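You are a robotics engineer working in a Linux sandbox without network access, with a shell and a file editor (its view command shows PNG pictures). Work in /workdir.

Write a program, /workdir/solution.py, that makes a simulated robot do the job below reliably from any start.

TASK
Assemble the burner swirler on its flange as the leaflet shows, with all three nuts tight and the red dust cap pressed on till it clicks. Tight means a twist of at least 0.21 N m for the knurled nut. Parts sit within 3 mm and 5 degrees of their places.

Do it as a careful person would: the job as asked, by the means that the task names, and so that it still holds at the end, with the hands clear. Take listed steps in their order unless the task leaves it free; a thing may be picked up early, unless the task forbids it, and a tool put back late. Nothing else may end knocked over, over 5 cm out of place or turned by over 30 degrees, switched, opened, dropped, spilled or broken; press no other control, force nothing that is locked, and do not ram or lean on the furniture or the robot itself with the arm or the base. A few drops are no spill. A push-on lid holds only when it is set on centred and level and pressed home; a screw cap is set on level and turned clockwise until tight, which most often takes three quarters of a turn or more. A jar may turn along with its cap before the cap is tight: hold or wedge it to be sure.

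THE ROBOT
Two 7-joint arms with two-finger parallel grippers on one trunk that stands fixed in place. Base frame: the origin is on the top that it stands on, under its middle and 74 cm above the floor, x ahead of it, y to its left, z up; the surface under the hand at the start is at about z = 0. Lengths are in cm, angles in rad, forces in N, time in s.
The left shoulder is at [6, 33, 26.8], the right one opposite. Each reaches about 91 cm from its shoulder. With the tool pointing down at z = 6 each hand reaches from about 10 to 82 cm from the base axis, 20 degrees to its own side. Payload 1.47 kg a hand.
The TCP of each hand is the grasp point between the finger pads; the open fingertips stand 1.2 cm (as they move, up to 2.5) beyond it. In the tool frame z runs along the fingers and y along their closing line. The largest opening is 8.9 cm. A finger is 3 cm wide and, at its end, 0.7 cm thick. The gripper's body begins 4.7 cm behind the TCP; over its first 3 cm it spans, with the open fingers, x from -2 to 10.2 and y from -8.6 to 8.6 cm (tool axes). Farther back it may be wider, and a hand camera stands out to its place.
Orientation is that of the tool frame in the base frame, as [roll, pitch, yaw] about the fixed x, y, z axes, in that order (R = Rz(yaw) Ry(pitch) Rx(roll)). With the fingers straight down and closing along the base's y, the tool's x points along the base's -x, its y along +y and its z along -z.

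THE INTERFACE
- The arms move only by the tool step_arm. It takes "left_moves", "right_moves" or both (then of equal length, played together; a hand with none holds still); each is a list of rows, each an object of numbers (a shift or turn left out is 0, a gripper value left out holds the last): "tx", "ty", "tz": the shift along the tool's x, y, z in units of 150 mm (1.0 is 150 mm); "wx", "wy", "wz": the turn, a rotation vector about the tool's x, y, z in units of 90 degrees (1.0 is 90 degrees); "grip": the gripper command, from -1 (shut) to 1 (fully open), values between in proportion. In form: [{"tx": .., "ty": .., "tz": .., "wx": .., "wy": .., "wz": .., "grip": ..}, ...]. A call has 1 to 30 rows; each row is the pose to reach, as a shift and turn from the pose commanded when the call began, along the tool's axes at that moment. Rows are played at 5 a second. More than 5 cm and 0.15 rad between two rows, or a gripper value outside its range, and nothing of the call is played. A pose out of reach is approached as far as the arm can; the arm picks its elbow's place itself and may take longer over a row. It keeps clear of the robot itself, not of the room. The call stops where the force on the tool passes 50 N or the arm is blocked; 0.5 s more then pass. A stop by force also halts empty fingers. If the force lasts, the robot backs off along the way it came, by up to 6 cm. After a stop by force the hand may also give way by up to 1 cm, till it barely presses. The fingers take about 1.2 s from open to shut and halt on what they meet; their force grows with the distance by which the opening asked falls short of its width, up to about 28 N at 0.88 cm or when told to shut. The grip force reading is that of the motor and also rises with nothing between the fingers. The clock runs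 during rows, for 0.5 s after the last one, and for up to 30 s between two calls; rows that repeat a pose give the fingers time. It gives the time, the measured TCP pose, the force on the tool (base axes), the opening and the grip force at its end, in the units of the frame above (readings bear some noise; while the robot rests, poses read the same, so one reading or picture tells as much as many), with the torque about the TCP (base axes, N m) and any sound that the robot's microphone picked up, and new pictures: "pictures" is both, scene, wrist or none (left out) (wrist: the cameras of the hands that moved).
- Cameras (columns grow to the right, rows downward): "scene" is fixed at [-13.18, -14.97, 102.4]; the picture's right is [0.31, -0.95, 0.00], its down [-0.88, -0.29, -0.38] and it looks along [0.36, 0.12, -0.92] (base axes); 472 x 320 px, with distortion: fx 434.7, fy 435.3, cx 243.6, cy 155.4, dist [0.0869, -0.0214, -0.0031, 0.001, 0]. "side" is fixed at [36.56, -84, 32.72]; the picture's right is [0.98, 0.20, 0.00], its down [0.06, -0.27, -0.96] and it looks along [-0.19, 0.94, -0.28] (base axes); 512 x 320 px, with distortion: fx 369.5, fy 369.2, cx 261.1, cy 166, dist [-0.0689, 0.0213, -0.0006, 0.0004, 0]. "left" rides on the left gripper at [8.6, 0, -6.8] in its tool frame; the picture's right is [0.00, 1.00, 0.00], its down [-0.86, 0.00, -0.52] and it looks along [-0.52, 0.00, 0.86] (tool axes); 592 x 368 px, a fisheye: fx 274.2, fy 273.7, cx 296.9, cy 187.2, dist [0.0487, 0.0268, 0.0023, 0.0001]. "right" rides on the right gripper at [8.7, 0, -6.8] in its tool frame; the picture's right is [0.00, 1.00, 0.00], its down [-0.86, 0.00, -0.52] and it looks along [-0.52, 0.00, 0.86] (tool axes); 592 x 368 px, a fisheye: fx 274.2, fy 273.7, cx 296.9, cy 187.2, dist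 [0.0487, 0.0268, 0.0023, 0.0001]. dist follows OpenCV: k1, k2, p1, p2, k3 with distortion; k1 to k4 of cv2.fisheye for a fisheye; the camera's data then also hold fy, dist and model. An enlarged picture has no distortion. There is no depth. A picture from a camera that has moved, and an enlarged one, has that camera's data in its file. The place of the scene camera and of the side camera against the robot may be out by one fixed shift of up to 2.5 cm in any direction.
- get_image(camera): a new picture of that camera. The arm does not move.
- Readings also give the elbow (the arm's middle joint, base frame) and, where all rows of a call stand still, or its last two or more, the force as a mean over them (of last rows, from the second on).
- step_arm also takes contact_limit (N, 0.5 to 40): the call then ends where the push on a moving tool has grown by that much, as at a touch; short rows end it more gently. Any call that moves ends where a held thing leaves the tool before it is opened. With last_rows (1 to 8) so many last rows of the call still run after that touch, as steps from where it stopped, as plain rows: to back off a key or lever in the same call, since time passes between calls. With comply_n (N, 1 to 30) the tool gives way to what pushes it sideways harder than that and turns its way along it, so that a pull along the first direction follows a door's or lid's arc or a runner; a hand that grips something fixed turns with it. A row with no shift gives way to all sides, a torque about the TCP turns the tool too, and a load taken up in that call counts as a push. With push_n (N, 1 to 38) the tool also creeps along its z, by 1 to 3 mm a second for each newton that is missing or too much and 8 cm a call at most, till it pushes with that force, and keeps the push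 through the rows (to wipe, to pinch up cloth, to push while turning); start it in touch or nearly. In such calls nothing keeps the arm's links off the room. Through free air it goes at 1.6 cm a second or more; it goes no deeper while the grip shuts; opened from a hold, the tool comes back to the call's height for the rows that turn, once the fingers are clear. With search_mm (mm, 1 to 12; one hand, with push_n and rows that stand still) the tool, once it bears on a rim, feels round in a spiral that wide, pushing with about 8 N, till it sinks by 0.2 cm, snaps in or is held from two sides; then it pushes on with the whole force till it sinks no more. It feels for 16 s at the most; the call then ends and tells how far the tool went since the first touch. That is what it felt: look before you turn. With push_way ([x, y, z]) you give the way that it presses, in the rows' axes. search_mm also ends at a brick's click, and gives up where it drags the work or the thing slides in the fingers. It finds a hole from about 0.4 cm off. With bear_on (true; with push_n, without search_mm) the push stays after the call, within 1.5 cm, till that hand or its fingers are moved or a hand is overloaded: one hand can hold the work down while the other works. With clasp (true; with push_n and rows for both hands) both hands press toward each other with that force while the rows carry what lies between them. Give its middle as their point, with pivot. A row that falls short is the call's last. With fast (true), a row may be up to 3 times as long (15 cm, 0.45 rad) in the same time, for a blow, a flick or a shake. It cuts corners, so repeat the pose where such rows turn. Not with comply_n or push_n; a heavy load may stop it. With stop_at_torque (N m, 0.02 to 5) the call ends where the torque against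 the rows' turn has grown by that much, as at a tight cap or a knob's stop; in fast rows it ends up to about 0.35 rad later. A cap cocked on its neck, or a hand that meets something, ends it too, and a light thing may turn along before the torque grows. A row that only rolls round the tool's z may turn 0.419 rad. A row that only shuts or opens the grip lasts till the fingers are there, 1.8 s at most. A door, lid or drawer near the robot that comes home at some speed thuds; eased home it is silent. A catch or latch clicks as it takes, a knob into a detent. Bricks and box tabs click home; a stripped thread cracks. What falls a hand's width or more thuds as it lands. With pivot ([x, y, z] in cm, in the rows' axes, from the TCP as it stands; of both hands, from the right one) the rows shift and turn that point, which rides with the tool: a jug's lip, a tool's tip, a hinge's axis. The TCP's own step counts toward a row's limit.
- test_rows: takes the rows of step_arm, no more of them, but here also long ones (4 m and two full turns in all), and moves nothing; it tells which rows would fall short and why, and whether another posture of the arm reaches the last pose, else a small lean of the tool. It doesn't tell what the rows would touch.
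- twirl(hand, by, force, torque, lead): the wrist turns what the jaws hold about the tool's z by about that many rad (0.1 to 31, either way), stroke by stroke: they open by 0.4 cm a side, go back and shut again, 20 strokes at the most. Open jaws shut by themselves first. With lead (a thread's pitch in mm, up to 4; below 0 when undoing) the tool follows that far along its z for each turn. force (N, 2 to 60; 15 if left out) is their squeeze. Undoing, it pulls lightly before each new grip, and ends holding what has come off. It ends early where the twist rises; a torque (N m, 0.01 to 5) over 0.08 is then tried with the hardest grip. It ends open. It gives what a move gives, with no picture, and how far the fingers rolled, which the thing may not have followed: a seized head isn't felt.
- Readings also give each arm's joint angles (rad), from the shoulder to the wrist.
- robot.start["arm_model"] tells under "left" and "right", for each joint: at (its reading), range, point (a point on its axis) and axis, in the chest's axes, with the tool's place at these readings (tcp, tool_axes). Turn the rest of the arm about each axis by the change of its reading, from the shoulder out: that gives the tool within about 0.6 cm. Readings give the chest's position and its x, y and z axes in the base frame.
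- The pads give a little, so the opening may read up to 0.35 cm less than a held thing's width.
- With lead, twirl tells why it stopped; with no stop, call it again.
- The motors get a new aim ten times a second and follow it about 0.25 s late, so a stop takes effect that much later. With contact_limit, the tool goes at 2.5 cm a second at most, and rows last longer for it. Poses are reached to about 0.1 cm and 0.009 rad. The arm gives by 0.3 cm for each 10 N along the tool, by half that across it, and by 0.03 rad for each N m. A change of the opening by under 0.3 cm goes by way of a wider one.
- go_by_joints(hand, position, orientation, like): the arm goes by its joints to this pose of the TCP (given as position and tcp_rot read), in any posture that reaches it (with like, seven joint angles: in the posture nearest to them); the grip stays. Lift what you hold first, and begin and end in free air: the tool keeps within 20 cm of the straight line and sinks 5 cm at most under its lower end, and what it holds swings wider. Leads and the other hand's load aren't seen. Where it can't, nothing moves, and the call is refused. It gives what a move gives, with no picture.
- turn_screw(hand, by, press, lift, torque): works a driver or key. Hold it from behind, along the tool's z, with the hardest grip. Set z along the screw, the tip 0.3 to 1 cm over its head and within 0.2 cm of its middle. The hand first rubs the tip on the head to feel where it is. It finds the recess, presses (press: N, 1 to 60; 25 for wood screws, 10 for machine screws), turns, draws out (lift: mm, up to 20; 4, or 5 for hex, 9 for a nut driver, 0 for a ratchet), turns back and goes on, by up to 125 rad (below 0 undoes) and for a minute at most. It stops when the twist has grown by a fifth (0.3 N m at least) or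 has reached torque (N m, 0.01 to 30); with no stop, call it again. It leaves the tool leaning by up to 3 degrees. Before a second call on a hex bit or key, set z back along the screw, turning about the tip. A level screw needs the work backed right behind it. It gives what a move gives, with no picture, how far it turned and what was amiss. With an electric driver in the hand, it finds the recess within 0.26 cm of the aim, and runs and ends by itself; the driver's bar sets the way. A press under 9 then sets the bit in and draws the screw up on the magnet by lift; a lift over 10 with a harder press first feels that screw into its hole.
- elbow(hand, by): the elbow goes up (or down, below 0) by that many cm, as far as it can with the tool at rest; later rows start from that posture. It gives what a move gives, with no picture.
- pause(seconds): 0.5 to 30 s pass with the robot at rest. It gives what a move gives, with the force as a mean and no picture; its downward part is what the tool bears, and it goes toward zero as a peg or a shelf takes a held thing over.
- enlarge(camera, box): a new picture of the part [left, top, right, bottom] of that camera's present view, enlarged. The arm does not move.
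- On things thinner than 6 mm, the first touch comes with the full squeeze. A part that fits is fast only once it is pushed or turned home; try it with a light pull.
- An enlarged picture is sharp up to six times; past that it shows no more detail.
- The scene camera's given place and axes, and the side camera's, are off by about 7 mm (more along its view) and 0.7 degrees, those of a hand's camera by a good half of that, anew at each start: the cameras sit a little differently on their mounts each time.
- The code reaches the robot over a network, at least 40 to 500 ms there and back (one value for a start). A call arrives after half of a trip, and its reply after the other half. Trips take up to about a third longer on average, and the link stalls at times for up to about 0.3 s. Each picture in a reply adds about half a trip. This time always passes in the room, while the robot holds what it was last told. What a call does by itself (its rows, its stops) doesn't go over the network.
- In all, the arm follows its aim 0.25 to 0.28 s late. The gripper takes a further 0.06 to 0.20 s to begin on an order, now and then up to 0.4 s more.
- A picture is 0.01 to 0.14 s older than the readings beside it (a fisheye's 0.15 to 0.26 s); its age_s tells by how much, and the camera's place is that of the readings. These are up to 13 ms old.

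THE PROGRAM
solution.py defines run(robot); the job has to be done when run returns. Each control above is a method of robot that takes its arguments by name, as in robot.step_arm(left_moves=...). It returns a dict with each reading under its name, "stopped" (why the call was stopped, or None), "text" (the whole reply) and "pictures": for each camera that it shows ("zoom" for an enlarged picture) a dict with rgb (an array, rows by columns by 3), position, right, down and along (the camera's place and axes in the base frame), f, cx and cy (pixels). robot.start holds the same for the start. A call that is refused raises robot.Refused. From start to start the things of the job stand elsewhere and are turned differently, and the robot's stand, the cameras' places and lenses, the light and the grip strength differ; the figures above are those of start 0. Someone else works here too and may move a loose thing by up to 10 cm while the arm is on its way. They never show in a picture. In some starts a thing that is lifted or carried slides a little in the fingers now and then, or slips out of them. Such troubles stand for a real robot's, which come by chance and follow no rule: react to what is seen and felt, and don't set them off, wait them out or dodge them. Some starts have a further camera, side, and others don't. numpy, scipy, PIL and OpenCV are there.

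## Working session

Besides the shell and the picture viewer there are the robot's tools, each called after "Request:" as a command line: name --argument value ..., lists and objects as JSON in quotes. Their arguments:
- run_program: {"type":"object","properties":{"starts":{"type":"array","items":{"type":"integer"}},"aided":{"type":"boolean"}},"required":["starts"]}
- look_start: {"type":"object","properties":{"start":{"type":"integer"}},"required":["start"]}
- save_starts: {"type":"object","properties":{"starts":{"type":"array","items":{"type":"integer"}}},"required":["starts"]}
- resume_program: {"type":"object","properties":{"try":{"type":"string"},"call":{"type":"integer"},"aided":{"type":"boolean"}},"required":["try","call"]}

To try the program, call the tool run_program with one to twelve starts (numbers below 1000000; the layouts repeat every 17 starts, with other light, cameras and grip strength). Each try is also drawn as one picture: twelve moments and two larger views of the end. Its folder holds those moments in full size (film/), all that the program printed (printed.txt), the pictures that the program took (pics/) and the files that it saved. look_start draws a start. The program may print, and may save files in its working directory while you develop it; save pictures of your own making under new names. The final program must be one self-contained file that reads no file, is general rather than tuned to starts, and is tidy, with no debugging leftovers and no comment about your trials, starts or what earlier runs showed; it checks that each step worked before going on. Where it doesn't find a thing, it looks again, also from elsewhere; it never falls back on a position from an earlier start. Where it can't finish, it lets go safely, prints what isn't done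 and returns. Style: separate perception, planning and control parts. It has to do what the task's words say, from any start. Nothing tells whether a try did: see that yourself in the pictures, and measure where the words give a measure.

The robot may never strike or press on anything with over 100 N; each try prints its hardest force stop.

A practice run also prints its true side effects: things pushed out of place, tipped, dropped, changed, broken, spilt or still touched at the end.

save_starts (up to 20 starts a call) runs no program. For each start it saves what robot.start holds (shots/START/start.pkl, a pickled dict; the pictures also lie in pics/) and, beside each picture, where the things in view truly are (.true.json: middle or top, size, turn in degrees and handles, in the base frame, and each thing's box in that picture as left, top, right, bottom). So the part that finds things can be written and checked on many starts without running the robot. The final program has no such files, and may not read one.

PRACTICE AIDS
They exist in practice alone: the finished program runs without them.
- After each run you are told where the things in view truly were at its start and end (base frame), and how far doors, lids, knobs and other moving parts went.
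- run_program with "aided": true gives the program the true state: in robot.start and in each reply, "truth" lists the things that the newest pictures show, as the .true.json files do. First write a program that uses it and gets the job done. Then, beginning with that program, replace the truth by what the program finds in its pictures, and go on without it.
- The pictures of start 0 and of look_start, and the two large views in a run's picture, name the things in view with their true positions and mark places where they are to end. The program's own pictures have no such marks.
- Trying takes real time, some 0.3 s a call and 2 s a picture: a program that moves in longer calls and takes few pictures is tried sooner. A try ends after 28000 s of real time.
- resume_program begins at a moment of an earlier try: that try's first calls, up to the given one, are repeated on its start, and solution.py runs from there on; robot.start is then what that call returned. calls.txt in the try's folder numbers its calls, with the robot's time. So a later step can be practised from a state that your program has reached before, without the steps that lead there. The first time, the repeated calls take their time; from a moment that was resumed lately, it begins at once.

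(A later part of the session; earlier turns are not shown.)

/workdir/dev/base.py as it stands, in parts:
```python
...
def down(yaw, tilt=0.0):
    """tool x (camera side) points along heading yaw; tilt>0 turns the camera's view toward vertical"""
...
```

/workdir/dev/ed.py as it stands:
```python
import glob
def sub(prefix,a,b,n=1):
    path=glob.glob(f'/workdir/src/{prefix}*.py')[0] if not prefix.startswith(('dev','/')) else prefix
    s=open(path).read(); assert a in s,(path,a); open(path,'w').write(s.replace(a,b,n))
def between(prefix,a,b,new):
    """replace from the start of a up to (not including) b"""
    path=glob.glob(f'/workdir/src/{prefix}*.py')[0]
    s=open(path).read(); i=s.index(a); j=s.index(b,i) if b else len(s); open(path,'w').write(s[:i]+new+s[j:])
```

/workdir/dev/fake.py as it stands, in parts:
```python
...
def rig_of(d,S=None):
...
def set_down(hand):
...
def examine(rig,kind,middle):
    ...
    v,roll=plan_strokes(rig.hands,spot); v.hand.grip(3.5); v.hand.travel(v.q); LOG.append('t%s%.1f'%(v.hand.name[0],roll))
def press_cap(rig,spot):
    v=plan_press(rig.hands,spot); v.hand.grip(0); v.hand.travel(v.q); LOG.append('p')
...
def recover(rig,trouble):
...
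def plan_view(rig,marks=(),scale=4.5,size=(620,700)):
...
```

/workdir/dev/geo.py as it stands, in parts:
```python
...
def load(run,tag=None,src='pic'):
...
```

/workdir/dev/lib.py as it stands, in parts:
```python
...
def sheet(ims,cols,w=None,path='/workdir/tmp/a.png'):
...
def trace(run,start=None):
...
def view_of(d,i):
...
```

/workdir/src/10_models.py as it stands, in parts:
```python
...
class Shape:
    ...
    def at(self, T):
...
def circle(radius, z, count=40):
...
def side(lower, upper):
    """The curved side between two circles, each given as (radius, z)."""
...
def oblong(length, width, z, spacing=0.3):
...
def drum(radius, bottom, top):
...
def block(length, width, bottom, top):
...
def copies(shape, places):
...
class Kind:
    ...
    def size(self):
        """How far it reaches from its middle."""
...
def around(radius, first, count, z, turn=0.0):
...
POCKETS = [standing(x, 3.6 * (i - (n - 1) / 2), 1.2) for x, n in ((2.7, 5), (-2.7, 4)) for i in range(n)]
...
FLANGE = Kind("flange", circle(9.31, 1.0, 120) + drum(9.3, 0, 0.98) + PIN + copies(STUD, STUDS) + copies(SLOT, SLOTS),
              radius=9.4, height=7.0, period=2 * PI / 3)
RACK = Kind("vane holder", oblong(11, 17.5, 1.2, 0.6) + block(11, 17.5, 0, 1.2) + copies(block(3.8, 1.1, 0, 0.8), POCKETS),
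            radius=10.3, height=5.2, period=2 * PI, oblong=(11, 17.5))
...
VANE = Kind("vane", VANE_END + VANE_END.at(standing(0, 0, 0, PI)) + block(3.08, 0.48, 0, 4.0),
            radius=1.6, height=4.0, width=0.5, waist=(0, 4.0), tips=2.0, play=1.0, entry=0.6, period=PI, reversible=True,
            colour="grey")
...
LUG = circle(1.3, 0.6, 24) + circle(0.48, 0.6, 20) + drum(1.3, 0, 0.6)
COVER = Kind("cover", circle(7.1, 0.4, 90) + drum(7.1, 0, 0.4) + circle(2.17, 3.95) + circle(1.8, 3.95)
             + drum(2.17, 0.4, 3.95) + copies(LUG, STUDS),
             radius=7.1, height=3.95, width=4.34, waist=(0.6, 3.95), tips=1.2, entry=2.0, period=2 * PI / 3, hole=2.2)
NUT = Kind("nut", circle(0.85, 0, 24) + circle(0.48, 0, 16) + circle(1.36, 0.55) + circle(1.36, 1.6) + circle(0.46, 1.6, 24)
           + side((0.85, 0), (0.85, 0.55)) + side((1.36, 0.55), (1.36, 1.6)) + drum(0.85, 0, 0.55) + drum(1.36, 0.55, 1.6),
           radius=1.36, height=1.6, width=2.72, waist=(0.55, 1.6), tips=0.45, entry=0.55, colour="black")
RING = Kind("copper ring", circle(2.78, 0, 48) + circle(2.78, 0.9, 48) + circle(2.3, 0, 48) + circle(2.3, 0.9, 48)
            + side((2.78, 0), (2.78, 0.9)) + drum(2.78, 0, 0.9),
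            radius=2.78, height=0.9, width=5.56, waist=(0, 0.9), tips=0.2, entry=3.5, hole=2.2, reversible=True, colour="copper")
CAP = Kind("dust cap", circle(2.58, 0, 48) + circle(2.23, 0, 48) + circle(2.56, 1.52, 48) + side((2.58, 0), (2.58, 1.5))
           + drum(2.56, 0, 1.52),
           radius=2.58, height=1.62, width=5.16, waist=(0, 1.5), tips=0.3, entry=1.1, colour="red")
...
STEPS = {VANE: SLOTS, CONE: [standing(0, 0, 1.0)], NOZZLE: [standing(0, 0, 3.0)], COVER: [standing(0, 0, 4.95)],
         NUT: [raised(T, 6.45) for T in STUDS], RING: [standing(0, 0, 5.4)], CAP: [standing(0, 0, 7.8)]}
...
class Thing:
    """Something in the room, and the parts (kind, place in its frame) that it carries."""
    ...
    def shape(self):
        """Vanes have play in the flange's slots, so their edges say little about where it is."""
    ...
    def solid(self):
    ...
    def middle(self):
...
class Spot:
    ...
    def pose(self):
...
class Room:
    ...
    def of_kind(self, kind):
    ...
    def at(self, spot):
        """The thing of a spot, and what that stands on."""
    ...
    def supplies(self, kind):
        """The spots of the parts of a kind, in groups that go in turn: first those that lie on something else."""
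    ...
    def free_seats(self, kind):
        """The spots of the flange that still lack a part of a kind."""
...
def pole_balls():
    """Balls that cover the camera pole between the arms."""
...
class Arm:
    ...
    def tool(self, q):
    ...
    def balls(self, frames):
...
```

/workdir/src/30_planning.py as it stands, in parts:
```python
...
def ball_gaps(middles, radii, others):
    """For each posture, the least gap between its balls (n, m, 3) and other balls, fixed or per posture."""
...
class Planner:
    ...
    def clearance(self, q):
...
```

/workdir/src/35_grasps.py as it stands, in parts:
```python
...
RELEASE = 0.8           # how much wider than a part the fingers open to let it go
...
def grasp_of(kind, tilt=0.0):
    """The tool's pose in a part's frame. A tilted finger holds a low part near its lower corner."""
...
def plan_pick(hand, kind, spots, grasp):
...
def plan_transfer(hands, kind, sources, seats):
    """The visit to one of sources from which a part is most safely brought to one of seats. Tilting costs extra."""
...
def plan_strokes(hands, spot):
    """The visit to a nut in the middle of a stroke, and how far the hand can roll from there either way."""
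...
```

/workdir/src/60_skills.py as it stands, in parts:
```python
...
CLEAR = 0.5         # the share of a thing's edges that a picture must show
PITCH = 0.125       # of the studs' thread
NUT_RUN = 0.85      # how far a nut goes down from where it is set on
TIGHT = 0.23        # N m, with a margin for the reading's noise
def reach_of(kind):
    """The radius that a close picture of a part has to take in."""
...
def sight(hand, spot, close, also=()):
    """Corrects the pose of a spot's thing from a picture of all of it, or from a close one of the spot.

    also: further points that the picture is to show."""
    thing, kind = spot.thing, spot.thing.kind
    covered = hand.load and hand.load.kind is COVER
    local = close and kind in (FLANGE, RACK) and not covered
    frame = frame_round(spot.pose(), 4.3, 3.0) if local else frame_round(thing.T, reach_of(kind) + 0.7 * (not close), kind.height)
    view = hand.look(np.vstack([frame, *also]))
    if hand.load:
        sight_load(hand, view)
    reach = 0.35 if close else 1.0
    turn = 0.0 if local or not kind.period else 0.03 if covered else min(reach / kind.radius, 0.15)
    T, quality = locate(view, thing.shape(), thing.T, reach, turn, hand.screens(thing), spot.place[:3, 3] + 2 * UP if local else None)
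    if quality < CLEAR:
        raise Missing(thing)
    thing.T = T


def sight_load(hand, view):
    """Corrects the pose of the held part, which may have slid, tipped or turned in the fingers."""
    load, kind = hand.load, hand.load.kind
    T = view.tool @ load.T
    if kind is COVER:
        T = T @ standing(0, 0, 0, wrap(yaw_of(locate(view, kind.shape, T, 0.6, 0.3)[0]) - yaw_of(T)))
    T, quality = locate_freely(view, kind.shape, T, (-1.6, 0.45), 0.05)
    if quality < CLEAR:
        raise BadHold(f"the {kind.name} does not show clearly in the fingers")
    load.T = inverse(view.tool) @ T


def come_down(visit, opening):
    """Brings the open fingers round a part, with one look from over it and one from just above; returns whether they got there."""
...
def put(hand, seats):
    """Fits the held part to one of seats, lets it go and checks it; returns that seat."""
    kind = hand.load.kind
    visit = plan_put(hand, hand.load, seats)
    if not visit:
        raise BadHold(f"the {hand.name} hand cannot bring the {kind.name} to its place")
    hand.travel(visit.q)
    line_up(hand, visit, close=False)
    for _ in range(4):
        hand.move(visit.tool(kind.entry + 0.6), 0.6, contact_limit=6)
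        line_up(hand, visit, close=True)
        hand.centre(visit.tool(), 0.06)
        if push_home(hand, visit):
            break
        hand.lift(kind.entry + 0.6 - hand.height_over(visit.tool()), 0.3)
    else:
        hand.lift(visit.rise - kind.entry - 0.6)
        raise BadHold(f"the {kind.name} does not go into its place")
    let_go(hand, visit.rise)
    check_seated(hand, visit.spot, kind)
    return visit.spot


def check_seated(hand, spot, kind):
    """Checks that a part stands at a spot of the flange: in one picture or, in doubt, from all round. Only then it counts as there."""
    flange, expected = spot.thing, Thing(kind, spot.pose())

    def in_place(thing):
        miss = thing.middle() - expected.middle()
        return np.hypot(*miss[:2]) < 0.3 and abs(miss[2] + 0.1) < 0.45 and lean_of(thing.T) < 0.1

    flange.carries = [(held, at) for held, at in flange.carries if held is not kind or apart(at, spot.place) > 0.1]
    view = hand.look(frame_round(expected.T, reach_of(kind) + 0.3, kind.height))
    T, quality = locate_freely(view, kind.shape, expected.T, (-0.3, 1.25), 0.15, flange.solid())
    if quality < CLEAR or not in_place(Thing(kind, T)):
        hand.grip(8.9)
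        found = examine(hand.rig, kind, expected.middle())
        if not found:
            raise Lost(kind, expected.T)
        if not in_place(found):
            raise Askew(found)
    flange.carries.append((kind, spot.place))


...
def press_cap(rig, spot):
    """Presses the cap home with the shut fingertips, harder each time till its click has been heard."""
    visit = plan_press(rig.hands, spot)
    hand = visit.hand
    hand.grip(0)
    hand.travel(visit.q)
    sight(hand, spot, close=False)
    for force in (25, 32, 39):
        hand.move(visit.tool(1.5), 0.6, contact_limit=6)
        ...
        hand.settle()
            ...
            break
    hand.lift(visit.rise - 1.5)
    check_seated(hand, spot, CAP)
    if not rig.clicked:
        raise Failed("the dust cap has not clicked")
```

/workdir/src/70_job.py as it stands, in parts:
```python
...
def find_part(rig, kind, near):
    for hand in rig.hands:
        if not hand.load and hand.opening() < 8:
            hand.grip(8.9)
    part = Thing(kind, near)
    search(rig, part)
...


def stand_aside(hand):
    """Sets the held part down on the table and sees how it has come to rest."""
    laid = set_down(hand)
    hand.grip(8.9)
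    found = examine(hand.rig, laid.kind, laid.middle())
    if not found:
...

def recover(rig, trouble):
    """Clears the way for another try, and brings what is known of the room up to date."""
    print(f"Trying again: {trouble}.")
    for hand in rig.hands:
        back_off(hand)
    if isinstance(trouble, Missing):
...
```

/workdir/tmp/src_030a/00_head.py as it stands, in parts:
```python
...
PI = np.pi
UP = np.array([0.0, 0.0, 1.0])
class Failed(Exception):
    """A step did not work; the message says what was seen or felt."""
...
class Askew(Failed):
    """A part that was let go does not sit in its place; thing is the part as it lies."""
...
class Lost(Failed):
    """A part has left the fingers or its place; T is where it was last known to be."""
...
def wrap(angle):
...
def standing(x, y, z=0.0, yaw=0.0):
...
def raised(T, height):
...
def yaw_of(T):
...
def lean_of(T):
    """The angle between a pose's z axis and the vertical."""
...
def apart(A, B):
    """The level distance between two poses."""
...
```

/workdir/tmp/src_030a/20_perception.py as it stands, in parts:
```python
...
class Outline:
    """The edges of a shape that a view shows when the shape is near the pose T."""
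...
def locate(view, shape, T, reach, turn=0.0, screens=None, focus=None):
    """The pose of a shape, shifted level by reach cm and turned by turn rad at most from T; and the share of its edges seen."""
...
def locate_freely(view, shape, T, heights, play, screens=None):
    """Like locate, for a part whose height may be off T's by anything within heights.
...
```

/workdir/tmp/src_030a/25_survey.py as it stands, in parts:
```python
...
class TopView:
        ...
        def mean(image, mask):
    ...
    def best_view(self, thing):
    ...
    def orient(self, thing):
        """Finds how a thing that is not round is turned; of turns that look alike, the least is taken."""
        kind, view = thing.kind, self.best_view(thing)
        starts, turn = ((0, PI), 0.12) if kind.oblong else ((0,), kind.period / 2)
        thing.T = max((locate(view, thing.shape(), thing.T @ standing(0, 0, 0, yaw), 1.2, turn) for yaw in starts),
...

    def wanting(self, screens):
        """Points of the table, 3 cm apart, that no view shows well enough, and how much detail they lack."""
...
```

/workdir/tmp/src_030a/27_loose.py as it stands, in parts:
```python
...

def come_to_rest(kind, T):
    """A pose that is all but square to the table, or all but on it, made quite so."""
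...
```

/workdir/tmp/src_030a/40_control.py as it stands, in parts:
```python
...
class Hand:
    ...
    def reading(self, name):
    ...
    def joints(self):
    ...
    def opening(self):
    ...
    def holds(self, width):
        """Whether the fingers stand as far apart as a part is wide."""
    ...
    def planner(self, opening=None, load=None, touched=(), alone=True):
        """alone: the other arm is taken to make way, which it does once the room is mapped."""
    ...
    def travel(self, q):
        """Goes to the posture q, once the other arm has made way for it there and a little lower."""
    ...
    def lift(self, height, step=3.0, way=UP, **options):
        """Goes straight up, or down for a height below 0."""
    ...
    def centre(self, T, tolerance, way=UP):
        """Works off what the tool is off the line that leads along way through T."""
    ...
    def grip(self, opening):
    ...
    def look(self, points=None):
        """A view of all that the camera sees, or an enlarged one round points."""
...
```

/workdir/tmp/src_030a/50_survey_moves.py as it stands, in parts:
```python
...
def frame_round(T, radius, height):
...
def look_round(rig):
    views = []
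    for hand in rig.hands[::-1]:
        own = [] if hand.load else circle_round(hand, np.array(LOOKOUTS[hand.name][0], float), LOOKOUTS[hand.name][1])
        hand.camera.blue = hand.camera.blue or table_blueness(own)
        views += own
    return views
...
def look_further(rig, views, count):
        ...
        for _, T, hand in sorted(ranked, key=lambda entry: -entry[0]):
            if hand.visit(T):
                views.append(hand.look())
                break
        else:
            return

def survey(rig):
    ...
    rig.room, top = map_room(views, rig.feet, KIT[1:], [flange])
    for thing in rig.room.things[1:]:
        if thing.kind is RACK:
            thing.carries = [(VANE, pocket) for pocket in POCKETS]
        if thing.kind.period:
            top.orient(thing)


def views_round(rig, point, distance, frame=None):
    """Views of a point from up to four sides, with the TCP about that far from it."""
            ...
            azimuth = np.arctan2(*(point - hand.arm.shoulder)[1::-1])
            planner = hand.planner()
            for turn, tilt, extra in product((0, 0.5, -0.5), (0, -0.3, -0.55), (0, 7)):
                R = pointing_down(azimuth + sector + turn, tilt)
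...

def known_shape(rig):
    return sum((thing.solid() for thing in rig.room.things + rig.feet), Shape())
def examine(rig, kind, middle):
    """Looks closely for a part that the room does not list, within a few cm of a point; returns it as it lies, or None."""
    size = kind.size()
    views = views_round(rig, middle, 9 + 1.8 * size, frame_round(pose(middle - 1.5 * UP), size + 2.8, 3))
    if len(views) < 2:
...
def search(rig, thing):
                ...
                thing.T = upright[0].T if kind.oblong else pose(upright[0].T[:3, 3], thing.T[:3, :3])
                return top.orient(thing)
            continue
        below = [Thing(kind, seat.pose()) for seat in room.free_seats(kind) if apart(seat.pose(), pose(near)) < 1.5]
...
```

```bash
cd /workdir; for f in runs/025*/probe.txt; do echo $f | cut -c10-17; cat $f | tr -d "[]()'" | sed 's/, /,/g' | cut -c1-260; echo; done; for r in 008 009 010 011 012; do echo == $r; head -c 1500 runs/${r}_start15/printed.txt; done | cut -c1-200 | head -70
```

```text
start0/p
y,96.0,-0.1,96.0,-0.2,96.0,-0.23,96.0,-0.14,97.0,-0.17,97.0,-0.09,97.0,-0.08,97.0,-0.18,97.0,-0.25,99.0,-0.13,102.0,-0.14,105.0,-0.08,109.0,-0.09,112.0,-0.05,116.0

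start12/
y,-12.0,-0.27,-11.0,-0.36,-11.0,-0.28,-8.0,-0.28,-5.0,-0.17,-2.0,-0.15,2.0,-0.08,5.0,-0.04,9.0,-0.07,12.0,-0.06,16.0,-0.05,19.0,-0.03,23.0,-0.05,27.0,-0.02,30.0

start14/
y,-33.0,-0.11,-33.0,-0.13,-33.0,-0.11,-33.0,-0.25,-33.0,-0.3,-32.0,-0.25,-32.0,-0.22,-32.0,-0.16,-32.0,-0.11,-31.0,-0.12,-31.0,-0.12,-31.0,-0.24,-31.0,-0.29,-31.0,-0.16,-30.0

start15/
y,169.0,-0.09,169.0,-0.17,169.0,-0.3,170.0,-0.19,170.0,-0.22,170.0,-0.15,171.0,-0.13,171.0,-0.08,171.0,-0.06,171.0,-0.17,171.0,-0.25,171.0,-0.21,175.0,-0.17,178.0,-0.08,-178.0

start16/
y,88.0,-0.13,89.0,-0.06,89.0,-0.05,89.0,-0.18,89.0,-0.23,89.0,-0.16,90.0,-0.16,90.0,-0.13,90.0,-0.1,90.0,-0.17,90.0,-0.21,91.0,-0.24,93.0,-0.17,96.0,-0.12,100.0

start2/p
y,70.0,-0.21,70.0,-0.17,70.0,-0.26,71.0,-0.25,71.0,-0.19,71.0,-0.16,72.0,-0.15,72.0,-0.3,72.0,-0.35,73.0,-0.3,76.0,-0.2,80.0,-0.17,83.0,-0.07,87.0,-0.03,90.0

start4/p
y,-19.0,-0.14,-19.0,-0.05,-19.0,-0.12,-19.0,-0.21,-19.0,-0.21,-18.0,-0.2,-18.0,-0.12,-18.0,-0.09,-17.0,-0.03,-17.0,-0.21,-17.0,-0.24,-16.0,-0.19,-13.0,-0.04,-9.0,-0.1,-5.0

start8/p
y,-176.0,-0.15,-176.0,-0.12,-176.0,-0.22,-176.0,-0.35,-176.0,-0.14,-175.0,-0.23,-175.0,-0.21,-175.0,-0.11,-175.0,-0.22,-174.0,-0.24,-174.0,-0.35,-173.0,-0.31,-170.0,-0.22,-166.0,-0.1,-162.0

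start9/p
y,-7.0,-0.22,-7.0,-0.17,-7.0,-0.14,-6.0,-0.08,-6.0,-0.13,-6.0,-0.17,-6.0,-0.27,-6.0,-0.24,-6.0,-0.16,-5.0,-0.13,-5.0,-0.14,-5.0,-0.19,-5.0,-0.26,-5.0,-0.25,-4.0

== 008
grip       t=259.5 p=[35.02, -29.99, 25.05] rot=[3.139, -0.002, 0.0] F=[-0.2, 0.5, 0.5] M=[-0.02, 0.0, 0.0] w=6.28 gf=0.1 None []
go         t=261.5 p=[20.16, -7.24, 12.04] rot=[3.141, -0.003, 0.197] F=[0.3, 0.1, 0.4] M=[0.01, -0.01, 0.01] w=6.28 gf=0.1 None []
servo      t=262.7 p=[20.19, -7.51, 3.47] rot=[3.14, 0.006, 0.206] F=[-0.3, 0.5, -0.4] M=[-0.02, -0.02, 0.01] w=6.28 gf=0.1 None []
servo      t=263.6 p=[20.22, -7.17, 3.57] rot=[3.141, 0.002, 0.195] F=[0.2, 0.4, -0.2] M=[-0.01, 0.01, -0.01] w=6.28 gf=0.1 None []
servo      t=264.7 p=[20.24, -7.29, 3.51] rot=[-3.138, -0.004, 0.201] F=[0.4, 0.1, 0.3] M=[0.01, 0.0, -0.01] w=6.28 gf=0.0 None []
grip       t=266.5 p=[20.19, -7.21, 3.45] rot=[-3.138, -0.004, 0.201] F=[-0.5, 0.6, -0.7] M=[0.11, 0.0, 0.01] w=4.39 gf=22.1 None []
move       t=268.0 p=[20.38, -7.49, 13.99] rot=[-3.138, -0.002, 0.201] F=[-0.4, -1.1, -2.9] M=[0.03, -0.01, 0.0] w=4.39 gf=21.1 None []
pause      t=269.2 p=[20.31, -7.4, 14.04] rot=[-3.14, -0.002, 0.201] F=[-0.6, 0.2, -2.3] M=[0.02, -0.05, 0.02] w=4.39 gf=21.3 None []
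go         t=271.4 p=[35.23, 16.23, 17.93] rot=[-3.14, 0.001, -0.688] F=[-0.8, 1.3, -2.9] M=[-0.01, 0.01, 0.01] w=4.39 gf=21.6 None []
servo      t=272.7 p=[35.11, 16.13, 11.4] rot=[3.141, 0.0, -0.695] F=[0.6, 0.3, -2.3] M=[0.01, 0.01, -0.01] w=4.39 gf=21.6 None []
servo      t=273.6 p=[35.27, 16.28, 11.36] rot=[3.141, 0.0, -0.686] F=[0.6, 0.1, -2.4] M=[-0.03, 0.04, 0.0] w=4.39 gf=21.5 None []
servo      t=274.6 p=[35.28, 16.31, 11.31] == 009
twirl      t=471.4 p=[33.22, 8.51, 8.76] rot=[-3.131, -0.005, 0.918] F=[-0.1, 0.0, -0.1] M=[-0.02, 0.01, 0.02] w=4.21 gf=0.1 the twist at the wrist rose to the torque asked for [('fingers rolled', 13.
-0.169, 0.74, 0.19]
right_elbow: [16.14, -24.0, 53.62]
chest position: [-0.01, -0.01, 26.8]
chest axes: [[1.0, 0.0, 0.0], [0.0, 1.0, 0.0], [0.0, 0.0, 1.0]]
fingers rolled: 13.666
strokes: 7
stopped: the twist at the wrist rose to the torque asked for
pause      t=472.6 p=[33.21, 8.51, 8.76] rot=[-3.131, -0.005, 0.918] F=[-0.7, 0.0, -0.2] M=[-0.01, 0.03, -0.01] w=4.21 gf=0.0 None []
move       t=474.2 p=[33.04, 8.51, 16.09] rot=[-3.131, -0.007, 0.918] F=[0.2, 0.1, 0.0] M=[0.01, -0.02, 0.01] w=4.21 gf=0.1 None []
go         t=475.8 p=[47.6, -12.0, 11.95] rot=[3.141, 0.002, 0.002] F=[-0.3, 0.3, 0.4] M=[-0.01, 0.0, -0.02] w=4.21 gf=0.1 None []
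pause      t=477.0 p=[47.63, -11.91, 12.05] rot=[3.141, 0.002, 0.0] F=[-1.1, -0.6, 1.4] M=[0.03, -0.02, 0.0] w=4.21 gf=0.1 None []
found nut [ 47.544 -11.591] 1.45397899952919
grip       t=479.0 p=[47.63, -11.91, 12.05] rot=[3.141, 0.002, 0.0] F=[1.1, 1.1, 0.4] M=[-0.01, 0.01, -0.02] w=4.33 gf=0.1 None []
go         t=479.9 p=[47.54, -11.58, 12.05] rot=[3.141, 0.002, 0.0] F=[-0.3, 0.4, 0.4] M=[0.0, -0.03, -0.02] w=4.33 gf=0.1 None []
servo      t=481.2 p=[47.66, -11.71, 2.96] rot=[3.141, 0.004, 0.0] F=[0.1, -0.2, 0.6] M=[-0.01, 0.01, 0.03] w=4.33 gf=0.1 None []
servo      t=482.2 p=[47.54, -11.58, 2.95] rot=[3.14, -0.007, == 010
grip       t=595.2 p=[29.48, 21.82, 8.85] rot=[-3.14, 0.002, 1.122] F=[0.3, 0.3, 0.1] M=[-0.02, -0.02, 0.03] w=2.78 gf=21.8 None []
tight 0.20 t=596.4 p=[29.48, 21.82, 8.84] rot=[-3.14, 0.001, 1.084] F=[-0.1, -0.7, 0.4] M=[-0.01, 0.01, -0.1] w=2.78 gf=21.7 stopped in row 3 (right hand): the torque grew by the amount asked; the com
 [11.66, -13.08, 48.18] | right joints allow a turn about the tool's z of: [3.491, -3.665] | chest position: [-0.01, -0.01, 26.8] | chest axes: [[1.0, 0.0, 0.0], [0.0, 1.0, 0.0], [0.0, 0.0, 1.0]] | st
pause      t=598.2 p=[29.48, 21.82, 8.84] rot=[-3.14, 0.002, 1.086] F=[-1.3, 1.1, -0.3] M=[-0.04, -0.02, 0.04] w=2.78 gf=21.8 None []
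[0.06, -0.03, -0.02]
grip       t=599.5 p=[29.48, 21.82, 8.84] rot=[-3.14, 0.002, 1.086] F=[0.5, -0.7, 0.2] M=[0.01, -0.01, -0.03] w=3.48 gf=0.0 None []
grip       t=600.8 p=[29.48, 21.82, 8.84] rot=[3.142, 0.002, 1.086] F=[-0.5, 0.2, 0.6] M=[-0.02, -0.06, 0.02] w=2.75 gf=21.7 None []
tight 0.30 t=607.6 p=[29.49, 21.84, 8.82] rot=[3.138, 0.004, 0.29] F=[-0.3, -2.6, -0.2] M=[-0.02, 0.05, 0.14] w=2.75 gf=21.6 None []
75 | right_finger_force: 21.6 | right_joint angles: [1.449, 0.606, -0.344, 1.649, 0.241, 0.934, 0.726] | right_elbow: [10.12, -12.56, 47.97] | right joints allow a turn about the tool's z of: [2.618, 
go         t=641.3 p=[33.17, 8.5, 15.99] rot=[-3.137, -0.002, 1.499] F=[0.4, -0.2, -0.4] M=[0.0, 0.0, 0.0] w=3.46 gf=0.1 None []
grip       t=642.5 p=[33.15, 8.5, 15.99] rot=[-3.138, -0.002, 1.499] F=[0.3, 0.1, 0.3] M=[0.03, -0.03, 0.0] w=3.95 gf=0.1 None []
[{'name': 'burner flange', 'centre': [35.2, 16.2, 3.5], 'size': [18.8, 18.8, 7.0], 'yaw': -74.0, 'tilt': 0, 'foot_top_z': [0.0, 7.0]}, {'name': 'knurled nut', 'centre': [16.6, 11.8, 0.8], 'size': [2.8
servo      t=643.9 p=[33.16, 8.46, 8.61] rot=[3.139, 0.0, 1.497] F=[0.6, -0.1, -0.3] M=[-0.02, 0.02, 0.02] w=3.95 gf=0.0 None []
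servo      t=644.9 p=[33.26, 8.49, 8.38] rot=[3.137, -0.002, 1.497] F=[0.5, -0.7, 0.2] M=[0.02, -0.01, -0.01] w=3.95 gf=0.1 None []
servo      t=645.8 p=[33.28, 8.48, 8.59] rot=[-3.138, -0.002, 1.508] F=[0.5, 0.1, 0.4] M=[0.01, 0.01, 0.0] w=3.95 gf=0.0 None []
grip       t=647.3 p=[33.19, 8.51, 8.57] rot=[-3.138, 0.002, 1.506] F=[1.2, -0.3, -0.4] M=[0.02, -0.14, 0.1] w=2.82 gf=22.2 None []
roll 0.04 yaw 1.471 Mz [0.13, -0.02, 0.1] F [0.57, -0.19, 0.11] 2.82 21.6 [[-74.0], [-52.0], [132.0]]
roll 0.04 yaw 1.433 Mz [0.17, 0.06, -0.02] F [0.06, 0.22, 0.33] 2.82 22.2 [[-74.0], [-52.0], [132.0]]
roll 0.04 yaw 1.393 Mz [0.05, 0.07, -0.01] F [-2.84, -0.26, 0.74] 2.79 22.2 [[-74.0], [-52.0], [132.0]]
roll 0.04 yaw 1.3== 012
z 8.5
undo roll -1.2 8 {} yaw 1.705 Mz -0.01 2.77 21.5 None [-74.0, -160.0]
 roll 2.4 30 {} yaw -0.201 Mz 0.15 2.77 22.0 None [-74.0, 132.0]
undo roll -1.2 8 {} yaw 1.709 Mz -0.03 2.78 21.8 None [-74.0, -160.0]
 roll 2.4 6 {} yaw -0.194 Mz 0.11 2.81 21.7 None [-74.0, 129.0]
undo roll -1.2 8 {} yaw 1.705 Mz -0.05 2.75 21.6 None [-74.0, -164.0]
 roll 2.4 6 {'fast': True} yaw -0.201 Mz 0.14 2.8 21.5 None [-75.0, 129.0]
undo roll -1.2 8 {} yaw 1.704 Mz -0.18 2.75 21.9 None [-75.0, 129.0]
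twirl None 3.997 2 [-75.0, 128.0]
twirl None 3.997 3 [-75.0, 127.0]
twirl the twist at the wrist rose to the torque asked for 0.559 2 [-75.0, 127.0]
z 8.15
undo roll -1.2 8 {} yaw 1.7 Mz -0.26 2.81 21.7 None [-75.0, 127.0]
 roll 2.4 30 {} yaw -0.201 Mz 0.09 2.78 22.2 None [-75.0, 126.0]
undo roll -1.2 8 {} yaw 1.691 Mz -0.22 2.73 22.4 None [-75.0, 127.0]
 roll 2.4 6 {} yaw -0.208 Mz 0.15 2.83 22.2 None [-75.0, 126.0]
undo roll -1.2 8 {} yaw 1.698 Mz -0.22 2.77 21.6 None [-75.0, 127.0]
 roll 2.4 6 {'fast': True} yaw -0.197 Mz 0.0 2.75 21.3 None [-75.0, 127.0]
undo roll -1.2 8 {} yaw 1.697 Mz -0.21 2.78 21.6 None [-75.0, 127.0]
twirl None 3.997 2 [-75.0, 127.0]
```

```bash
cd /workdir; export OMP_NUM_THREADS=1; cat > dev/t_stock.py <<'EOF'
exec(open('/workdir/dev/lib.py').read())
TOP=oblong(3.1,.48,4.0,.15)
for s in map(int,sys.argv[1:]):
    d=trace(30,s); P=[];N=[];O=[]
    for i,e in enumerate(d['log']):
        if e['by'][:2]==['sight','come_down'] and e['fits'] and e['truth'] and any(n=='vane holder' and np.allclose(T,e['fits'][0][1]) for n,T,c in e['things']) and d['log'][i+1]['by'][:2]==['sight','come_down']:
            v=view_of(d,i); rack=[t for t in v.things if t.kind is RACK][0]
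            T,q=locate(v,RACK.shape,rack.T,2.2,.05); O.append(q)
            V=np.array([t['centre'] for t in e['truth'] if 'swirl vane' in t['name']])
            for f in (0,PI):
                for p in POCKETS:
                    M=T@standing(0,0,0,f)@p
                    if len(Outline(v,TOP,M).points)<30: continue
                    (P if np.linalg.norm(V[:,:2]-M[:2,3],axis=1).min()<.6 else N).append(locate(v,TOP,M,.2)[1])
    print(s,'outline q',np.round(np.percentile(O,[0,50]),2),'vane',len(P),np.percentile(P,[0,5,25,50]).round(2),'empty',len(N),np.percentile(N,[50,75,95,100]).round(2),flush=True)
EOF
(python3 dev/t_stock.py 37 34 35 36 > tmp/o1.txt &); python3 dev/t_stock.py 39 40 41 42; sleep 8; cat tmp/o1.txt
```

```text
39 outline q [0.74 0.86] vane 38 [0.72 0.9  0.98 0.98] empty 108 [0.36 0.46 0.63 0.87]
40 outline q [0.59 0.65] vane 44 [0.57 0.81 0.93 0.98] empty 109 [0.43 0.57 0.8  0.85]
41 outline q [0.51 0.79] vane 37 [0.65 0.73 0.91 0.98] empty 114 [0.39 0.5  0.62 0.76]
42 outline q [0.54 0.6 ] vane 33 [0.5  0.54 0.85 0.93] empty 110 [0.41 0.52 0.65 0.83]Traceback (most recent call last):
  File "/workdir/dev/t_stock.py", line 6, in <module>
    if e['by'][:2]==['sight','come_down'] and e['fits'] and e['truth'] and any(n=='vane holder' and np.allclose(T,e['fits'][0][1]) for n,T,c in e['things']) and d['log'][i+1]['by'][:2]==['sight','come_down']:
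                                                                                                                                                                 ~~~~~~~~^^^^^
IndexError: list index out of range
```

```bash
cd /workdir; cat > tmp/e2.py <<'EOF'
import sys; sys.path.insert(0,'/workdir/dev')
from ed import *
sub('10','''+ side((2.78, 0), (2.78, 0.9)) + drum(2.78, 0, 0.9),''','''+ side((2.78, 0), (2.78, 0.9)) + copies(block(0.43, 1.0, 0, 0.9), around(2.515, 0, 16, 0.0)),''')
sub('10','''circle(2.17, 3.95) + circle(1.8, 3.95)
             + drum(2.17, 0.4, 3.95)''','''circle(2.17, 3.95) + circle(1.8, 3.95)
             + circle(2.17, 0.4) + side((2.17, 0.4), (2.17, 3.95)) + drum(2.17, 0.4, 3.95)''')
between('25','        kind, view = thing.kind, self.best_view(thing)\n','    def wanting','''        thing.T = locate(self.best_view(thing), thing.shape(), thing.T, 1.2, thing.kind.period / 2)[0]

''')
sub('50','''    for thing in rig.room.things[1:]:
        if thing.kind is RACK:
            thing.carries = [(VANE, pocket) for pocket in POCKETS]
        if thing.kind.period:
            top.orient(thing)
''','''    for cover in rig.room.of_kind(COVER):
        top.orient(cover)
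    for rack in rig.room.of_kind(RACK):
        take_stock(rig, rack)
''')
sub('50','''def known_shape(rig):''','''def take_stock(rig, rack):
    """Sees from all round how the holder stands, and which of its pockets hold a vane."""
    views = views_round(rig, rack.middle(), 18, frame_round(rack.T, RACK.radius + 1, RACK.height))
    if not views:
        raise Failed("no hand can look at the vane holder")
    rack.T, pockets = filled_pockets(views, rack.T)
    rack.carries = [(VANE, pocket) for pocket in pockets]


def known_shape(rig):''')
sub('50','''                return top.orient(thing)
''','''                return take_stock(rig, thing) if kind is RACK else top.orient(thing)
''')
sub('27','''def come_to_rest(kind, T):''','''def filled_pockets(views, T):
    """The pose of the holder near T, either way round, and those of its pockets in which the views show a vane."""
    T = max((locate(view, RACK.shape, T, 2.0, 0.12) for view in views), key=lambda fit: fit[1])[0]
    stocks = []
    for turned in (T, T @ standing(0, 0, 0, PI)):
        full = Thing(RACK, turned, [(VANE, pocket) for pocket in POCKETS]).solid()
        fits = [(pocket, *settle_pose(views, VANE, turned @ pocket, full)) for pocket in POCKETS]
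        stocks.append((turned, [pocket for pocket, found, hits in fits if hits.mean() > 0.72 and apart(found, turned @ pocket) < 0.6]))
    return max(stocks, key=lambda stock: len(stock[1]))


def come_to_rest(kind, T):''')
EOF
python3 tmp/e2.py; export OMP_NUM_THREADS=1; cat > dev/t_stock.py <<'EOF'
exec(open('/workdir/dev/lib.py').read())
d=trace(30,37); L=d['log']
_sp=settle_pose; Q=[]
def settle_pose(*a): r=_sp(*a); Q.append(r[1].mean()); return r
idx=[i for i,e in enumerate(L) if e['by'][0]=='views_round']
for i in idx[:24:4]:
    views=[view_of(d,j) for j in range(i,i+4)]; Q.clear(); t0=time.time()
    T,p=filled_pockets(views,standing(32.6,39.5,0,np.radians(36)))
    print(i,T[:2,3],np.degrees(yaw_of(T)).round(),[(T@x)[:2,3].round(1).tolist() for x in p],np.sort(Q)[-5:],'%.1f'%(time.time()-t0))
EOF
python3 dev/t_stock.py & cat > dev/t_ring.py <<'EOF'
exec(open('/workdir/dev/lib.py').read())
for s in map(int,sys.argv[1:]):
    d=trace(30,s); out=[]
    for i,e in enumerate(d['log']):
        if e['by'][:2]==['sight','line_up'] and e['load'] and e['load'][0] in('copper ring','dust cap') and len(e['fits'])>1:
            v=view_of(d,i); F=[t for t in v.things if t.kind is FLANGE][0]; close=d['log'][i-1]['by'][:2]==['sight','line_up']
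            if not close: continue
            Tl,ql=locate_freely(v,v.load.kind.shape,v.tool@v.load.T,(-1.6,.45),.05)
            T,q=locate(v,F.shape(),F.T,.35,0,v.load.kind.shape.at(Tl),STEPS[v.load.kind][0][:3,3]+2*UP)
            out.append('%s %.2f>%.2f/%.2f>%.2f d%.2f>%.2f'%(e['load'][0][-3:],e['fits'][0][3],ql,e['fits'][-1][3],q,apart(e['fits'][-1][2],F.T),apart(T,F.T)))
    print(s,' | '.join(out[-5:]),flush=True)
EOF
python3 dev/t_ring.py 34 35 36 39 40 41 42 44 45 47 50; wait
```

```text
34 ing 0.92>0.94/0.84>0.79 d0.12>0.10 | cap 0.92>0.92/0.93>0.82 d0.04>0.05
35 ing 0.81>0.87/0.00>0.96 d0.00>0.08 | ing 0.85>0.87/0.94>0.78 d0.03>0.03 | cap 0.89>0.91/0.93>0.85 d0.10>0.02
36 ing 0.91>0.87/0.00>0.80 d0.00>0.10 | ing 0.88>0.89/0.73>0.88 d0.31>0.10 | ing 0.53>0.60/0.00>0.94 d0.00>0.29 | ing 0.86>0.89/0.96>0.93 d0.11>0.02 | cap 0.96>0.94/0.94>0.84 d0.04>0.04
39 ing 0.94>0.97/0.85>0.94 d0.17>0.08 | cap 0.91>0.94/0.96>0.84 d0.05>0.06
40 ing 0.88>0.90/0.93>0.84 d0.01>0.04 | cap 0.93>0.92/0.93>0.87 d0.01>0.00
41 ing 0.85>0.91/0.96>0.87 d0.04>0.08 | cap 0.91>0.91/0.90>0.82 d0.08>0.07
42 ing 0.90>0.86/0.00>0.77 d0.00>0.08 | ing 0.91>0.88/0.00>0.75 d0.00>0.09 | ing 0.95>0.88/0.71>0.75 d0.41>0.08 | ing 0.91>0.93/0.94>0.86 d0.04>0.01 | cap 0.84>0.80/0.94>0.92 d0.02>0.02
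44 ing 0.90>0.89/0.96>0.94 d0.03>0.06 | cap 0.89>0.88/0.90>0.77 d0.04>0.04
45 ing 0.93>0.96/0.93>0.80 d0.02>0.10 | cap 0.89>0.90/0.95>0.93 d0.02>0.02
47 ing 0.91>0.93/1.00>0.81 d0.11>0.10 | cap 0.93>0.94/0.95>0.94 d0.05>0.06
70 [31.54 38.58] 32.0 [[37.6, 33.9], [26.4, 41.8]] [0.48 0.51 0.57 0.78 0.87] 2.1
82 [31.51 38.55] 32.0 [[26.4, 41.7]] [0.41 0.42 0.52 0.61 0.84] 2.3
87 [31.52 38.58] 32.0 [[26.4, 41.8]] [0.43 0.47 0.5  0.57 0.8 ] 2.9
93 [31.53 38.54] 32.0 [[26.4, 41.7]] [0.44 0.44 0.46 0.52 0.83] 2.7
99 [31.52 38.57] 32.0 [[26.4, 41.8]] [0.49 0.49 0.51 0.6  0.87] 2.3
105 [31.54 38.54] 32.0 [[26.4, 41.7]] [0.45 0.47 0.51 0.59 0.82] 1.8
50 ing 0.84>0.87/0.93>0.95 d0.04>0.04 | cap 0.92>0.93/0.81>0.87 d0.02>0.03
```

```bash
cd /workdir; cat > tmp/e3.py <<'EOF'
import sys; sys.path.insert(0,'/workdir/dev')
from ed import *
sub('27','hits.mean() > 0.72','hits.mean() > 0.7')
between('60','    T = view.tool @ load.T\n    if kind is COVER:','    if quality < CLEAR:\n        raise BadHold','''    T, quality = locate_freely(view, kind.shape, view.tool @ load.T, (-2.2, 1.0), 0.05)
    if kind is COVER:
        T = T @ standing(0, 0, 0, wrap(yaw_of(locate(view, kind.shape, T, 0.3, 0.3)[0]) - yaw_of(T)))
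        T, quality = locate_freely(view, kind.shape, T, (-0.2, 0.25), 0.05)
''')
sub('60','''    check_seated(hand, visit.spot, kind)
    return visit.spot''','''    check_seated(hand.rig, visit.spot, kind, hand)
    return visit.spot''')
between('60','def check_seated(','def press_cap','''def check_seated(rig, spot, kind, hand=None):
    """Checks that a part stands at a spot of the flange; only then it counts as there. Returns how far a nut has run down.

    hand: one that is over the spot, from which a single picture will do unless it leaves a doubt."""
    flange, expected, run = spot.thing, Thing(kind, spot.pose()), NUT_RUN * (kind is NUT)

    def in_place(thing):
        miss = thing.middle() - expected.middle()
        return np.hypot(*miss[:2]) < 0.3 and -0.55 - run < miss[2] < 0.35 and lean_of(thing.T) < 0.1

    flange.carries = [(held, at) for held, at in flange.carries if held is not kind or apart(at, spot.place) > 0.1]
    found = None
    if hand:
        view = hand.look(frame_round(raised(expected.T, -run), reach_of(kind) + 0.3, kind.height + run))
        T, quality = locate_freely(view, kind.shape, raised(expected.T, -run / 2), (-0.3 - run / 2, 1.25), 0.15, flange.solid())
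        found = Thing(kind, T) if quality > CLEAR else None
    if not (found and in_place(found)):
        found = examine(rig, kind, expected.middle())
        if not found:
            raise Lost(kind, expected.T)
        if not in_place(found):
            raise Askew(found)
    sunk = np.clip(expected.middle()[2] - found.middle()[2], 0, run)
    flange.carries.append((kind, raised(spot.place, -sunk)))
    return sunk


def stroke(hand, middle, start, angle, step, torque=None):
    """Grips a nut, start rad short of the pose middle, and turns it clockwise; returns whether it stood that torque."""
    hand.roll(-start - wrap(yaw_of(middle) - yaw_of(hand.aim)), sink=hand.aim[2, 3] - middle[2, 3])
    hand.centre(pose(middle[:3, 3], hand.aim[:3, :3]), 0.14)
    hand.grip(0)
    if not hand.holds(NUT.width):
        raise Failed("the nut is not between the fingers")
    limit = {"stop_at_torque": torque + max(0.0, -float(hand.reading("moment")[2]))} if torque else {}
    stopped = hand.roll(angle, step, 0.04 + PITCH * angle / (2 * PI), **limit)
    hand.grip(NUT.width + RELEASE)
    return "torque" in str(stopped)


def pull_tight(hand, middle, roll):
    """Brisk strokes, in which the pads ride over the knurl, tighten a nut; a slow one then tries the twist that it bears."""
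    for _ in range(6):
        for _ in range(2):
            stroke(hand, middle, roll, min(2 * roll, 1.64), 0.41)
        if stroke(hand, middle, roll, 0.6, 0.025, TIGHT):
            return
    raise Failed("the nut does not bear the twist that is asked for")


def tighten(rig, spot):
    """Runs a nut down its stud, stroke by stroke, and tightens it."""
    visit, roll = plan_strokes(rig.hands, spot)
    hand = visit.hand
    if not come_down(visit, NUT.width + RELEASE):
        raise Failed("the fingers do not get round the nut")
    hand.lift(0.1 - NUT_RUN, 0.3)
    middle = visit.tool(0.1 - NUT_RUN)
    if not any(stroke(hand, middle, roll, 2 * roll, 0.41, 0.12) for _ in range(int(1.5 * PI * NUT_RUN / PITCH / roll))):
        raise Failed("the nut turns without coming tight")
    pull_tight(hand, middle, roll)
    hand.roll(-wrap(yaw_of(middle) - yaw_of(hand.aim)))
    hand.lift(visit.rise)
    if check_seated(rig, spot, NUT, hand) < NUT_RUN / 2:
        raise Failed("the nut has not come down on the cover")


''')
sub('60','    check_seated(hand, spot, CAP)\n','    check_seated(rig, spot, CAP, hand)\n')
sub('50','''    size = kind.size()
    views = views_round(rig, middle, 9''','''    size = kind.size()
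    views = views_round(rig, middle, 9''')
sub('50','''    views = []
    for sector in np.radians([135, 45, -45, -135]):''','''    views = []
    for hand in hands:
        if hand.opening() < 8:
            hand.grip(8.9)
    for sector in np.radians([135, 45, -45, -135]):''')
sub('70','''    for hand in rig.hands:
        if not hand.load and hand.opening() < 8:
            hand.grip(8.9)
    part = Thing''','''    part = Thing''')
sub('70','''    laid = set_down(hand)
    hand.grip(8.9)
''','''    laid = set_down(hand)
''')
sub('70','''                recover(rig, trouble)
                trouble = None
''','''                recover(rig, trouble)
                trouble = None
                if seat:
                    check_seated(rig, seat, kind)
''')
EOF
python3 tmp/e3.py; cat > dev/f_probe.py <<'EOF'
_pt=pull_tight; _n=[0]
def _nut_yaw(h):
    r=h.rig.robot.get_image(camera=h.name); tr=list(r.get('truth',[])); F=[t['yaw'] for t in tr if 'flange' in t['name']]
    y=[t['yaw'] for t in tr if 'nut' in t['name'] and np.linalg.norm(np.array(t['centre'][:2])-h.aim[:2,3])<1]
    return int(y[0]-F[0]) if y and F else None
def pull_tight(h,middle,roll):
    y=_nut_yaw(h)
    if y is not None:
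        _n[0]+=1; out=['nut %d y %d'%(_n[0],y)]; M=lambda:int(round(100*h.reading('moment')[2])); Y=lambda:(y-_nut_yaw(h)+180)%360-180
        if _n[0]==1:
            h.roll(-wrap(yaw_of(middle)-yaw_of(h.aim))); out.append('bias%d'%M()); h.grip(0); h.roll(-0.5,0.1)
            for i in range(18):
                h.roll(0.045); out.append('%d:%d'%(Y(),M()))
            h.grip(NUT.width+RELEASE); out.append('|')
            for i in range(7):
                s=stroke(h,middle,roll,min(2*roll,1.64),0.41,0.26); out.append('%s%d'%('S' if s else '-',Y()))
        else:
            for i in range(3):
                s=stroke(h,middle,roll,min(2*roll,1.64),0.41,0.22); out.append('%s%d'%('S' if s else '-',Y()))
            out.append('|')
            for i in range(3):
                s=stroke(h,middle,roll,2*roll,0.41); out.append('%d'%Y())
            out.append('|')
            for i in range(3):
                s=stroke(h,middle,roll,min(2*roll,1.64),0.41,0.3); out.append('%s%d'%('S' if s else '-',Y()))
        open('probe.txt','a').write(' '.join(out)+'\n')
    return _pt(h,middle,roll)
EOF
grep -n "check_seated\|def stroke\|'stroke'" dev/f_trace.py dev/fake.py | cut -c1-150; grep -n "def holds" -A4 src/40_control.py
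```

```text
dev/f_trace.py:67:        if caller()[0]!='stroke': say('  centred',(h.tool()-T)[:3,3],'calls',last['n']-last['c'])
dev/f_trace.py:74:    wrap_(Hand,'grip',lambda r,h,w:say('  shut',h.opening(),h.reading('finger_force')) if w==0 and caller()[0]!='stroke' else None)
53:    def holds(self, width):
54-        """Whether the fingers stand as far apart as a part is wide."""
55-        return -0.38 < self.opening() - width < 0.3
56-
57-    def load_width(self):
```

```bash
cd /workdir; cat > tmp/e4.py <<'EOF'
import sys; sys.path.insert(0,'/workdir/dev')
from ed import *
sub('50','''    for hand in hands:
        if hand.opening() < 8:
            hand.grip(8.9)
    for sector''','''    for sector''')
sub('50','''            planner = hand.planner()
            for turn''','''            planner = hand.planner(8.9)
            for turn''')
sub('50','''            if hand.visit(T):
                views.append(hand.look(frame))
''','''            if hand.visit(T):
                if hand.opening() < 8:
                    hand.grip(8.9)
                views.append(hand.look(frame))
''')
EOF
python3 tmp/e4.py; export OMP_NUM_THREADS=1; cat > tmp/x.py <<'EOF'
exec(open('/workdir/dev/fake.py').read())
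d=trace(30,42); S=[s for s in d['states'] if 'blocked' in s.get('failed','')][0]
rig=rig_of(d,S); h=rig.hands[1]
print(S['local'].keys()); q=S['local']['q']; print('goal',q,h.arm.tool(q)[:3,3]); print('now',h.joints(),h.tool()[:3,3]); t=S['trail']['right'][-1]; print('from',t,h.arm.tool(t)[:3,3])
print('left',rig.hands[0].joints(),rig.hands[0].tool()[:3,3])
P=h.planner(alone=False)
for a in np.linspace(0,1,11):
    x=t+(q-t)*a; b=h.balls(x); print('%.1f'%a,h.arm.tool(x)[:3,3].round(0),'%.1f'%P.clearance(x[None])[0],'pole %.1f'%ball_gaps(b[None,:,:3],b[:,3],pole_balls())[0],'other %.1f'%ball_gaps(b[None,:,:3],b[:,3],rig.hands[0].balls())[0],'dq %.2f'%np.abs(x-h.joints()).max())
EOF
python3 tmp/x.py; grep -n "^95[0-2]\|^ *95[0-2]" runs/030_start42/calls.txt | cut -c1-330
```

```text
dict_keys(['q', 'T'])
goal [ 1.37 -0.31  0.71  1.1   0.48  1.73 -0.61] [-28.72  -9.91  66.69]
now [ 1.24 -0.59  0.06  1.15  0.46  1.9  -0.03] [ -1.28 -11.27  73.9 ]
from [ 1.16 -0.8  -0.29  1.21  0.42  1.98  0.36] [ 11.7  -23.85  74.51]
left [ 0.53 -0.2   0.01  2.53 -0.01  0.79 -0.14] [38.09 13.95 13.84]
0.0 [ 12. -24.  75.] 4.0 pole 21.9 other 43.7 dq 0.40
0.1 [  9. -20.  75.] 7.6 pole 21.9 other 43.7 dq 0.30
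0.2 [  5. -17.  75.] 8.8 pole 21.9 other 41.5 dq 0.20
0.3 [  1. -14.  74.] 10.0 pole 17.1 other 39.9 dq 0.11
0.4 [ -3. -11.  74.] 11.1 pole 12.2 other 39.2 dq 0.05
0.5 [-7. -9. 73.] 7.9 pole 7.9 other 38.3 dq 0.15
0.6 [-12.  -8.  71.] 4.8 pole 4.8 other 38.2 dq 0.25
0.7 [-16.  -7.  70.] 1.5 pole 1.5 other 39.4 dq 0.35
0.8 [-21.  -8.  69.] 2.7 pole 2.7 other 41.0 dq 0.45
0.9 [-25.  -8.  68.] 2.5 pole 2.5 other 42.8 dq 0.55
1.0 [-29. -10.  67.] 5.6 pole 5.6 other 43.7 dq 0.65
950:950 1488.0 s step_arm
951:951 1497.5 s go_by_joints
952:952 1498.9 s go_by_joints
```

```bash
cd /workdir; export OMP_NUM_THREADS=1; cat > tmp/x.py <<'EOF'
exec(open('/workdir/dev/fake.py').read())
d=trace(30,42); i=[k for k,s in enumerate(d['states']) if 'blocked' in s.get('failed','')][0]; S=d['states'][i-1]
rig=rig_of(d,S); L,R=rig.hands
print('right',R.joints(),R.tool()[:3,3],R.resting)
v=plan_transfer(rig.hands,CAP,rig.room.supplies(CAP)[0],rig.room.free_seats(CAP)); print(v.hand.name,v.q,v.cost)
print('right pick',[ (p and round(p.cost,1)) for p in (plan_pick(R,CAP,rig.room.supplies(CAP)[0],grasp_of(CAP,t)) for t in (0,.2,-.2))])
_s=Hand.swing
def sw(s,q): _s(s,q); print(s.name,q,s.tool()[:3,3])
Hand.swing=sw
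t0=time.time(); v.hand.travel(v.q); print(time.time()-t0)
im=plan_view(rig,[(L.balls(),(255,0,0)),(R.balls(),(0,150,0))]); sheet([im],1)
EOF
python3 tmp/x.py
```

```text
right [ 0.5  -0.25  0.02  2.    0.01  1.39  1.57] [ 41.09 -12.62  33.4 ] True
left [ 0.49  1.1   1.55  2.16 -1.18  1.3   1.02] 2.8412515684493855
right pick [np.float64(3.8), np.float64(3.8), np.float64(4.5)]
right [ 1.16 -0.8  -0.29  1.21  0.42  1.98  0.36] [ 11.7  -23.85  74.51]
right [ 1.37 -0.31  0.71  1.1   0.48  1.73 -0.61] [-28.72  -9.91  66.69]
right [ 2.62 -0.25  0.    2.    0.    1.39  0.  ] [-29.08 -12.74  33.34]
left [ 0.38  0.45  1.07  1.83 -0.5   1.62  0.29] [22.23 -6.01 18.34]
left [ 0.49  1.1   1.55  2.16 -1.18  1.3   1.02] [ -4.63 -11.83   8.84]
7.306652069091797
```

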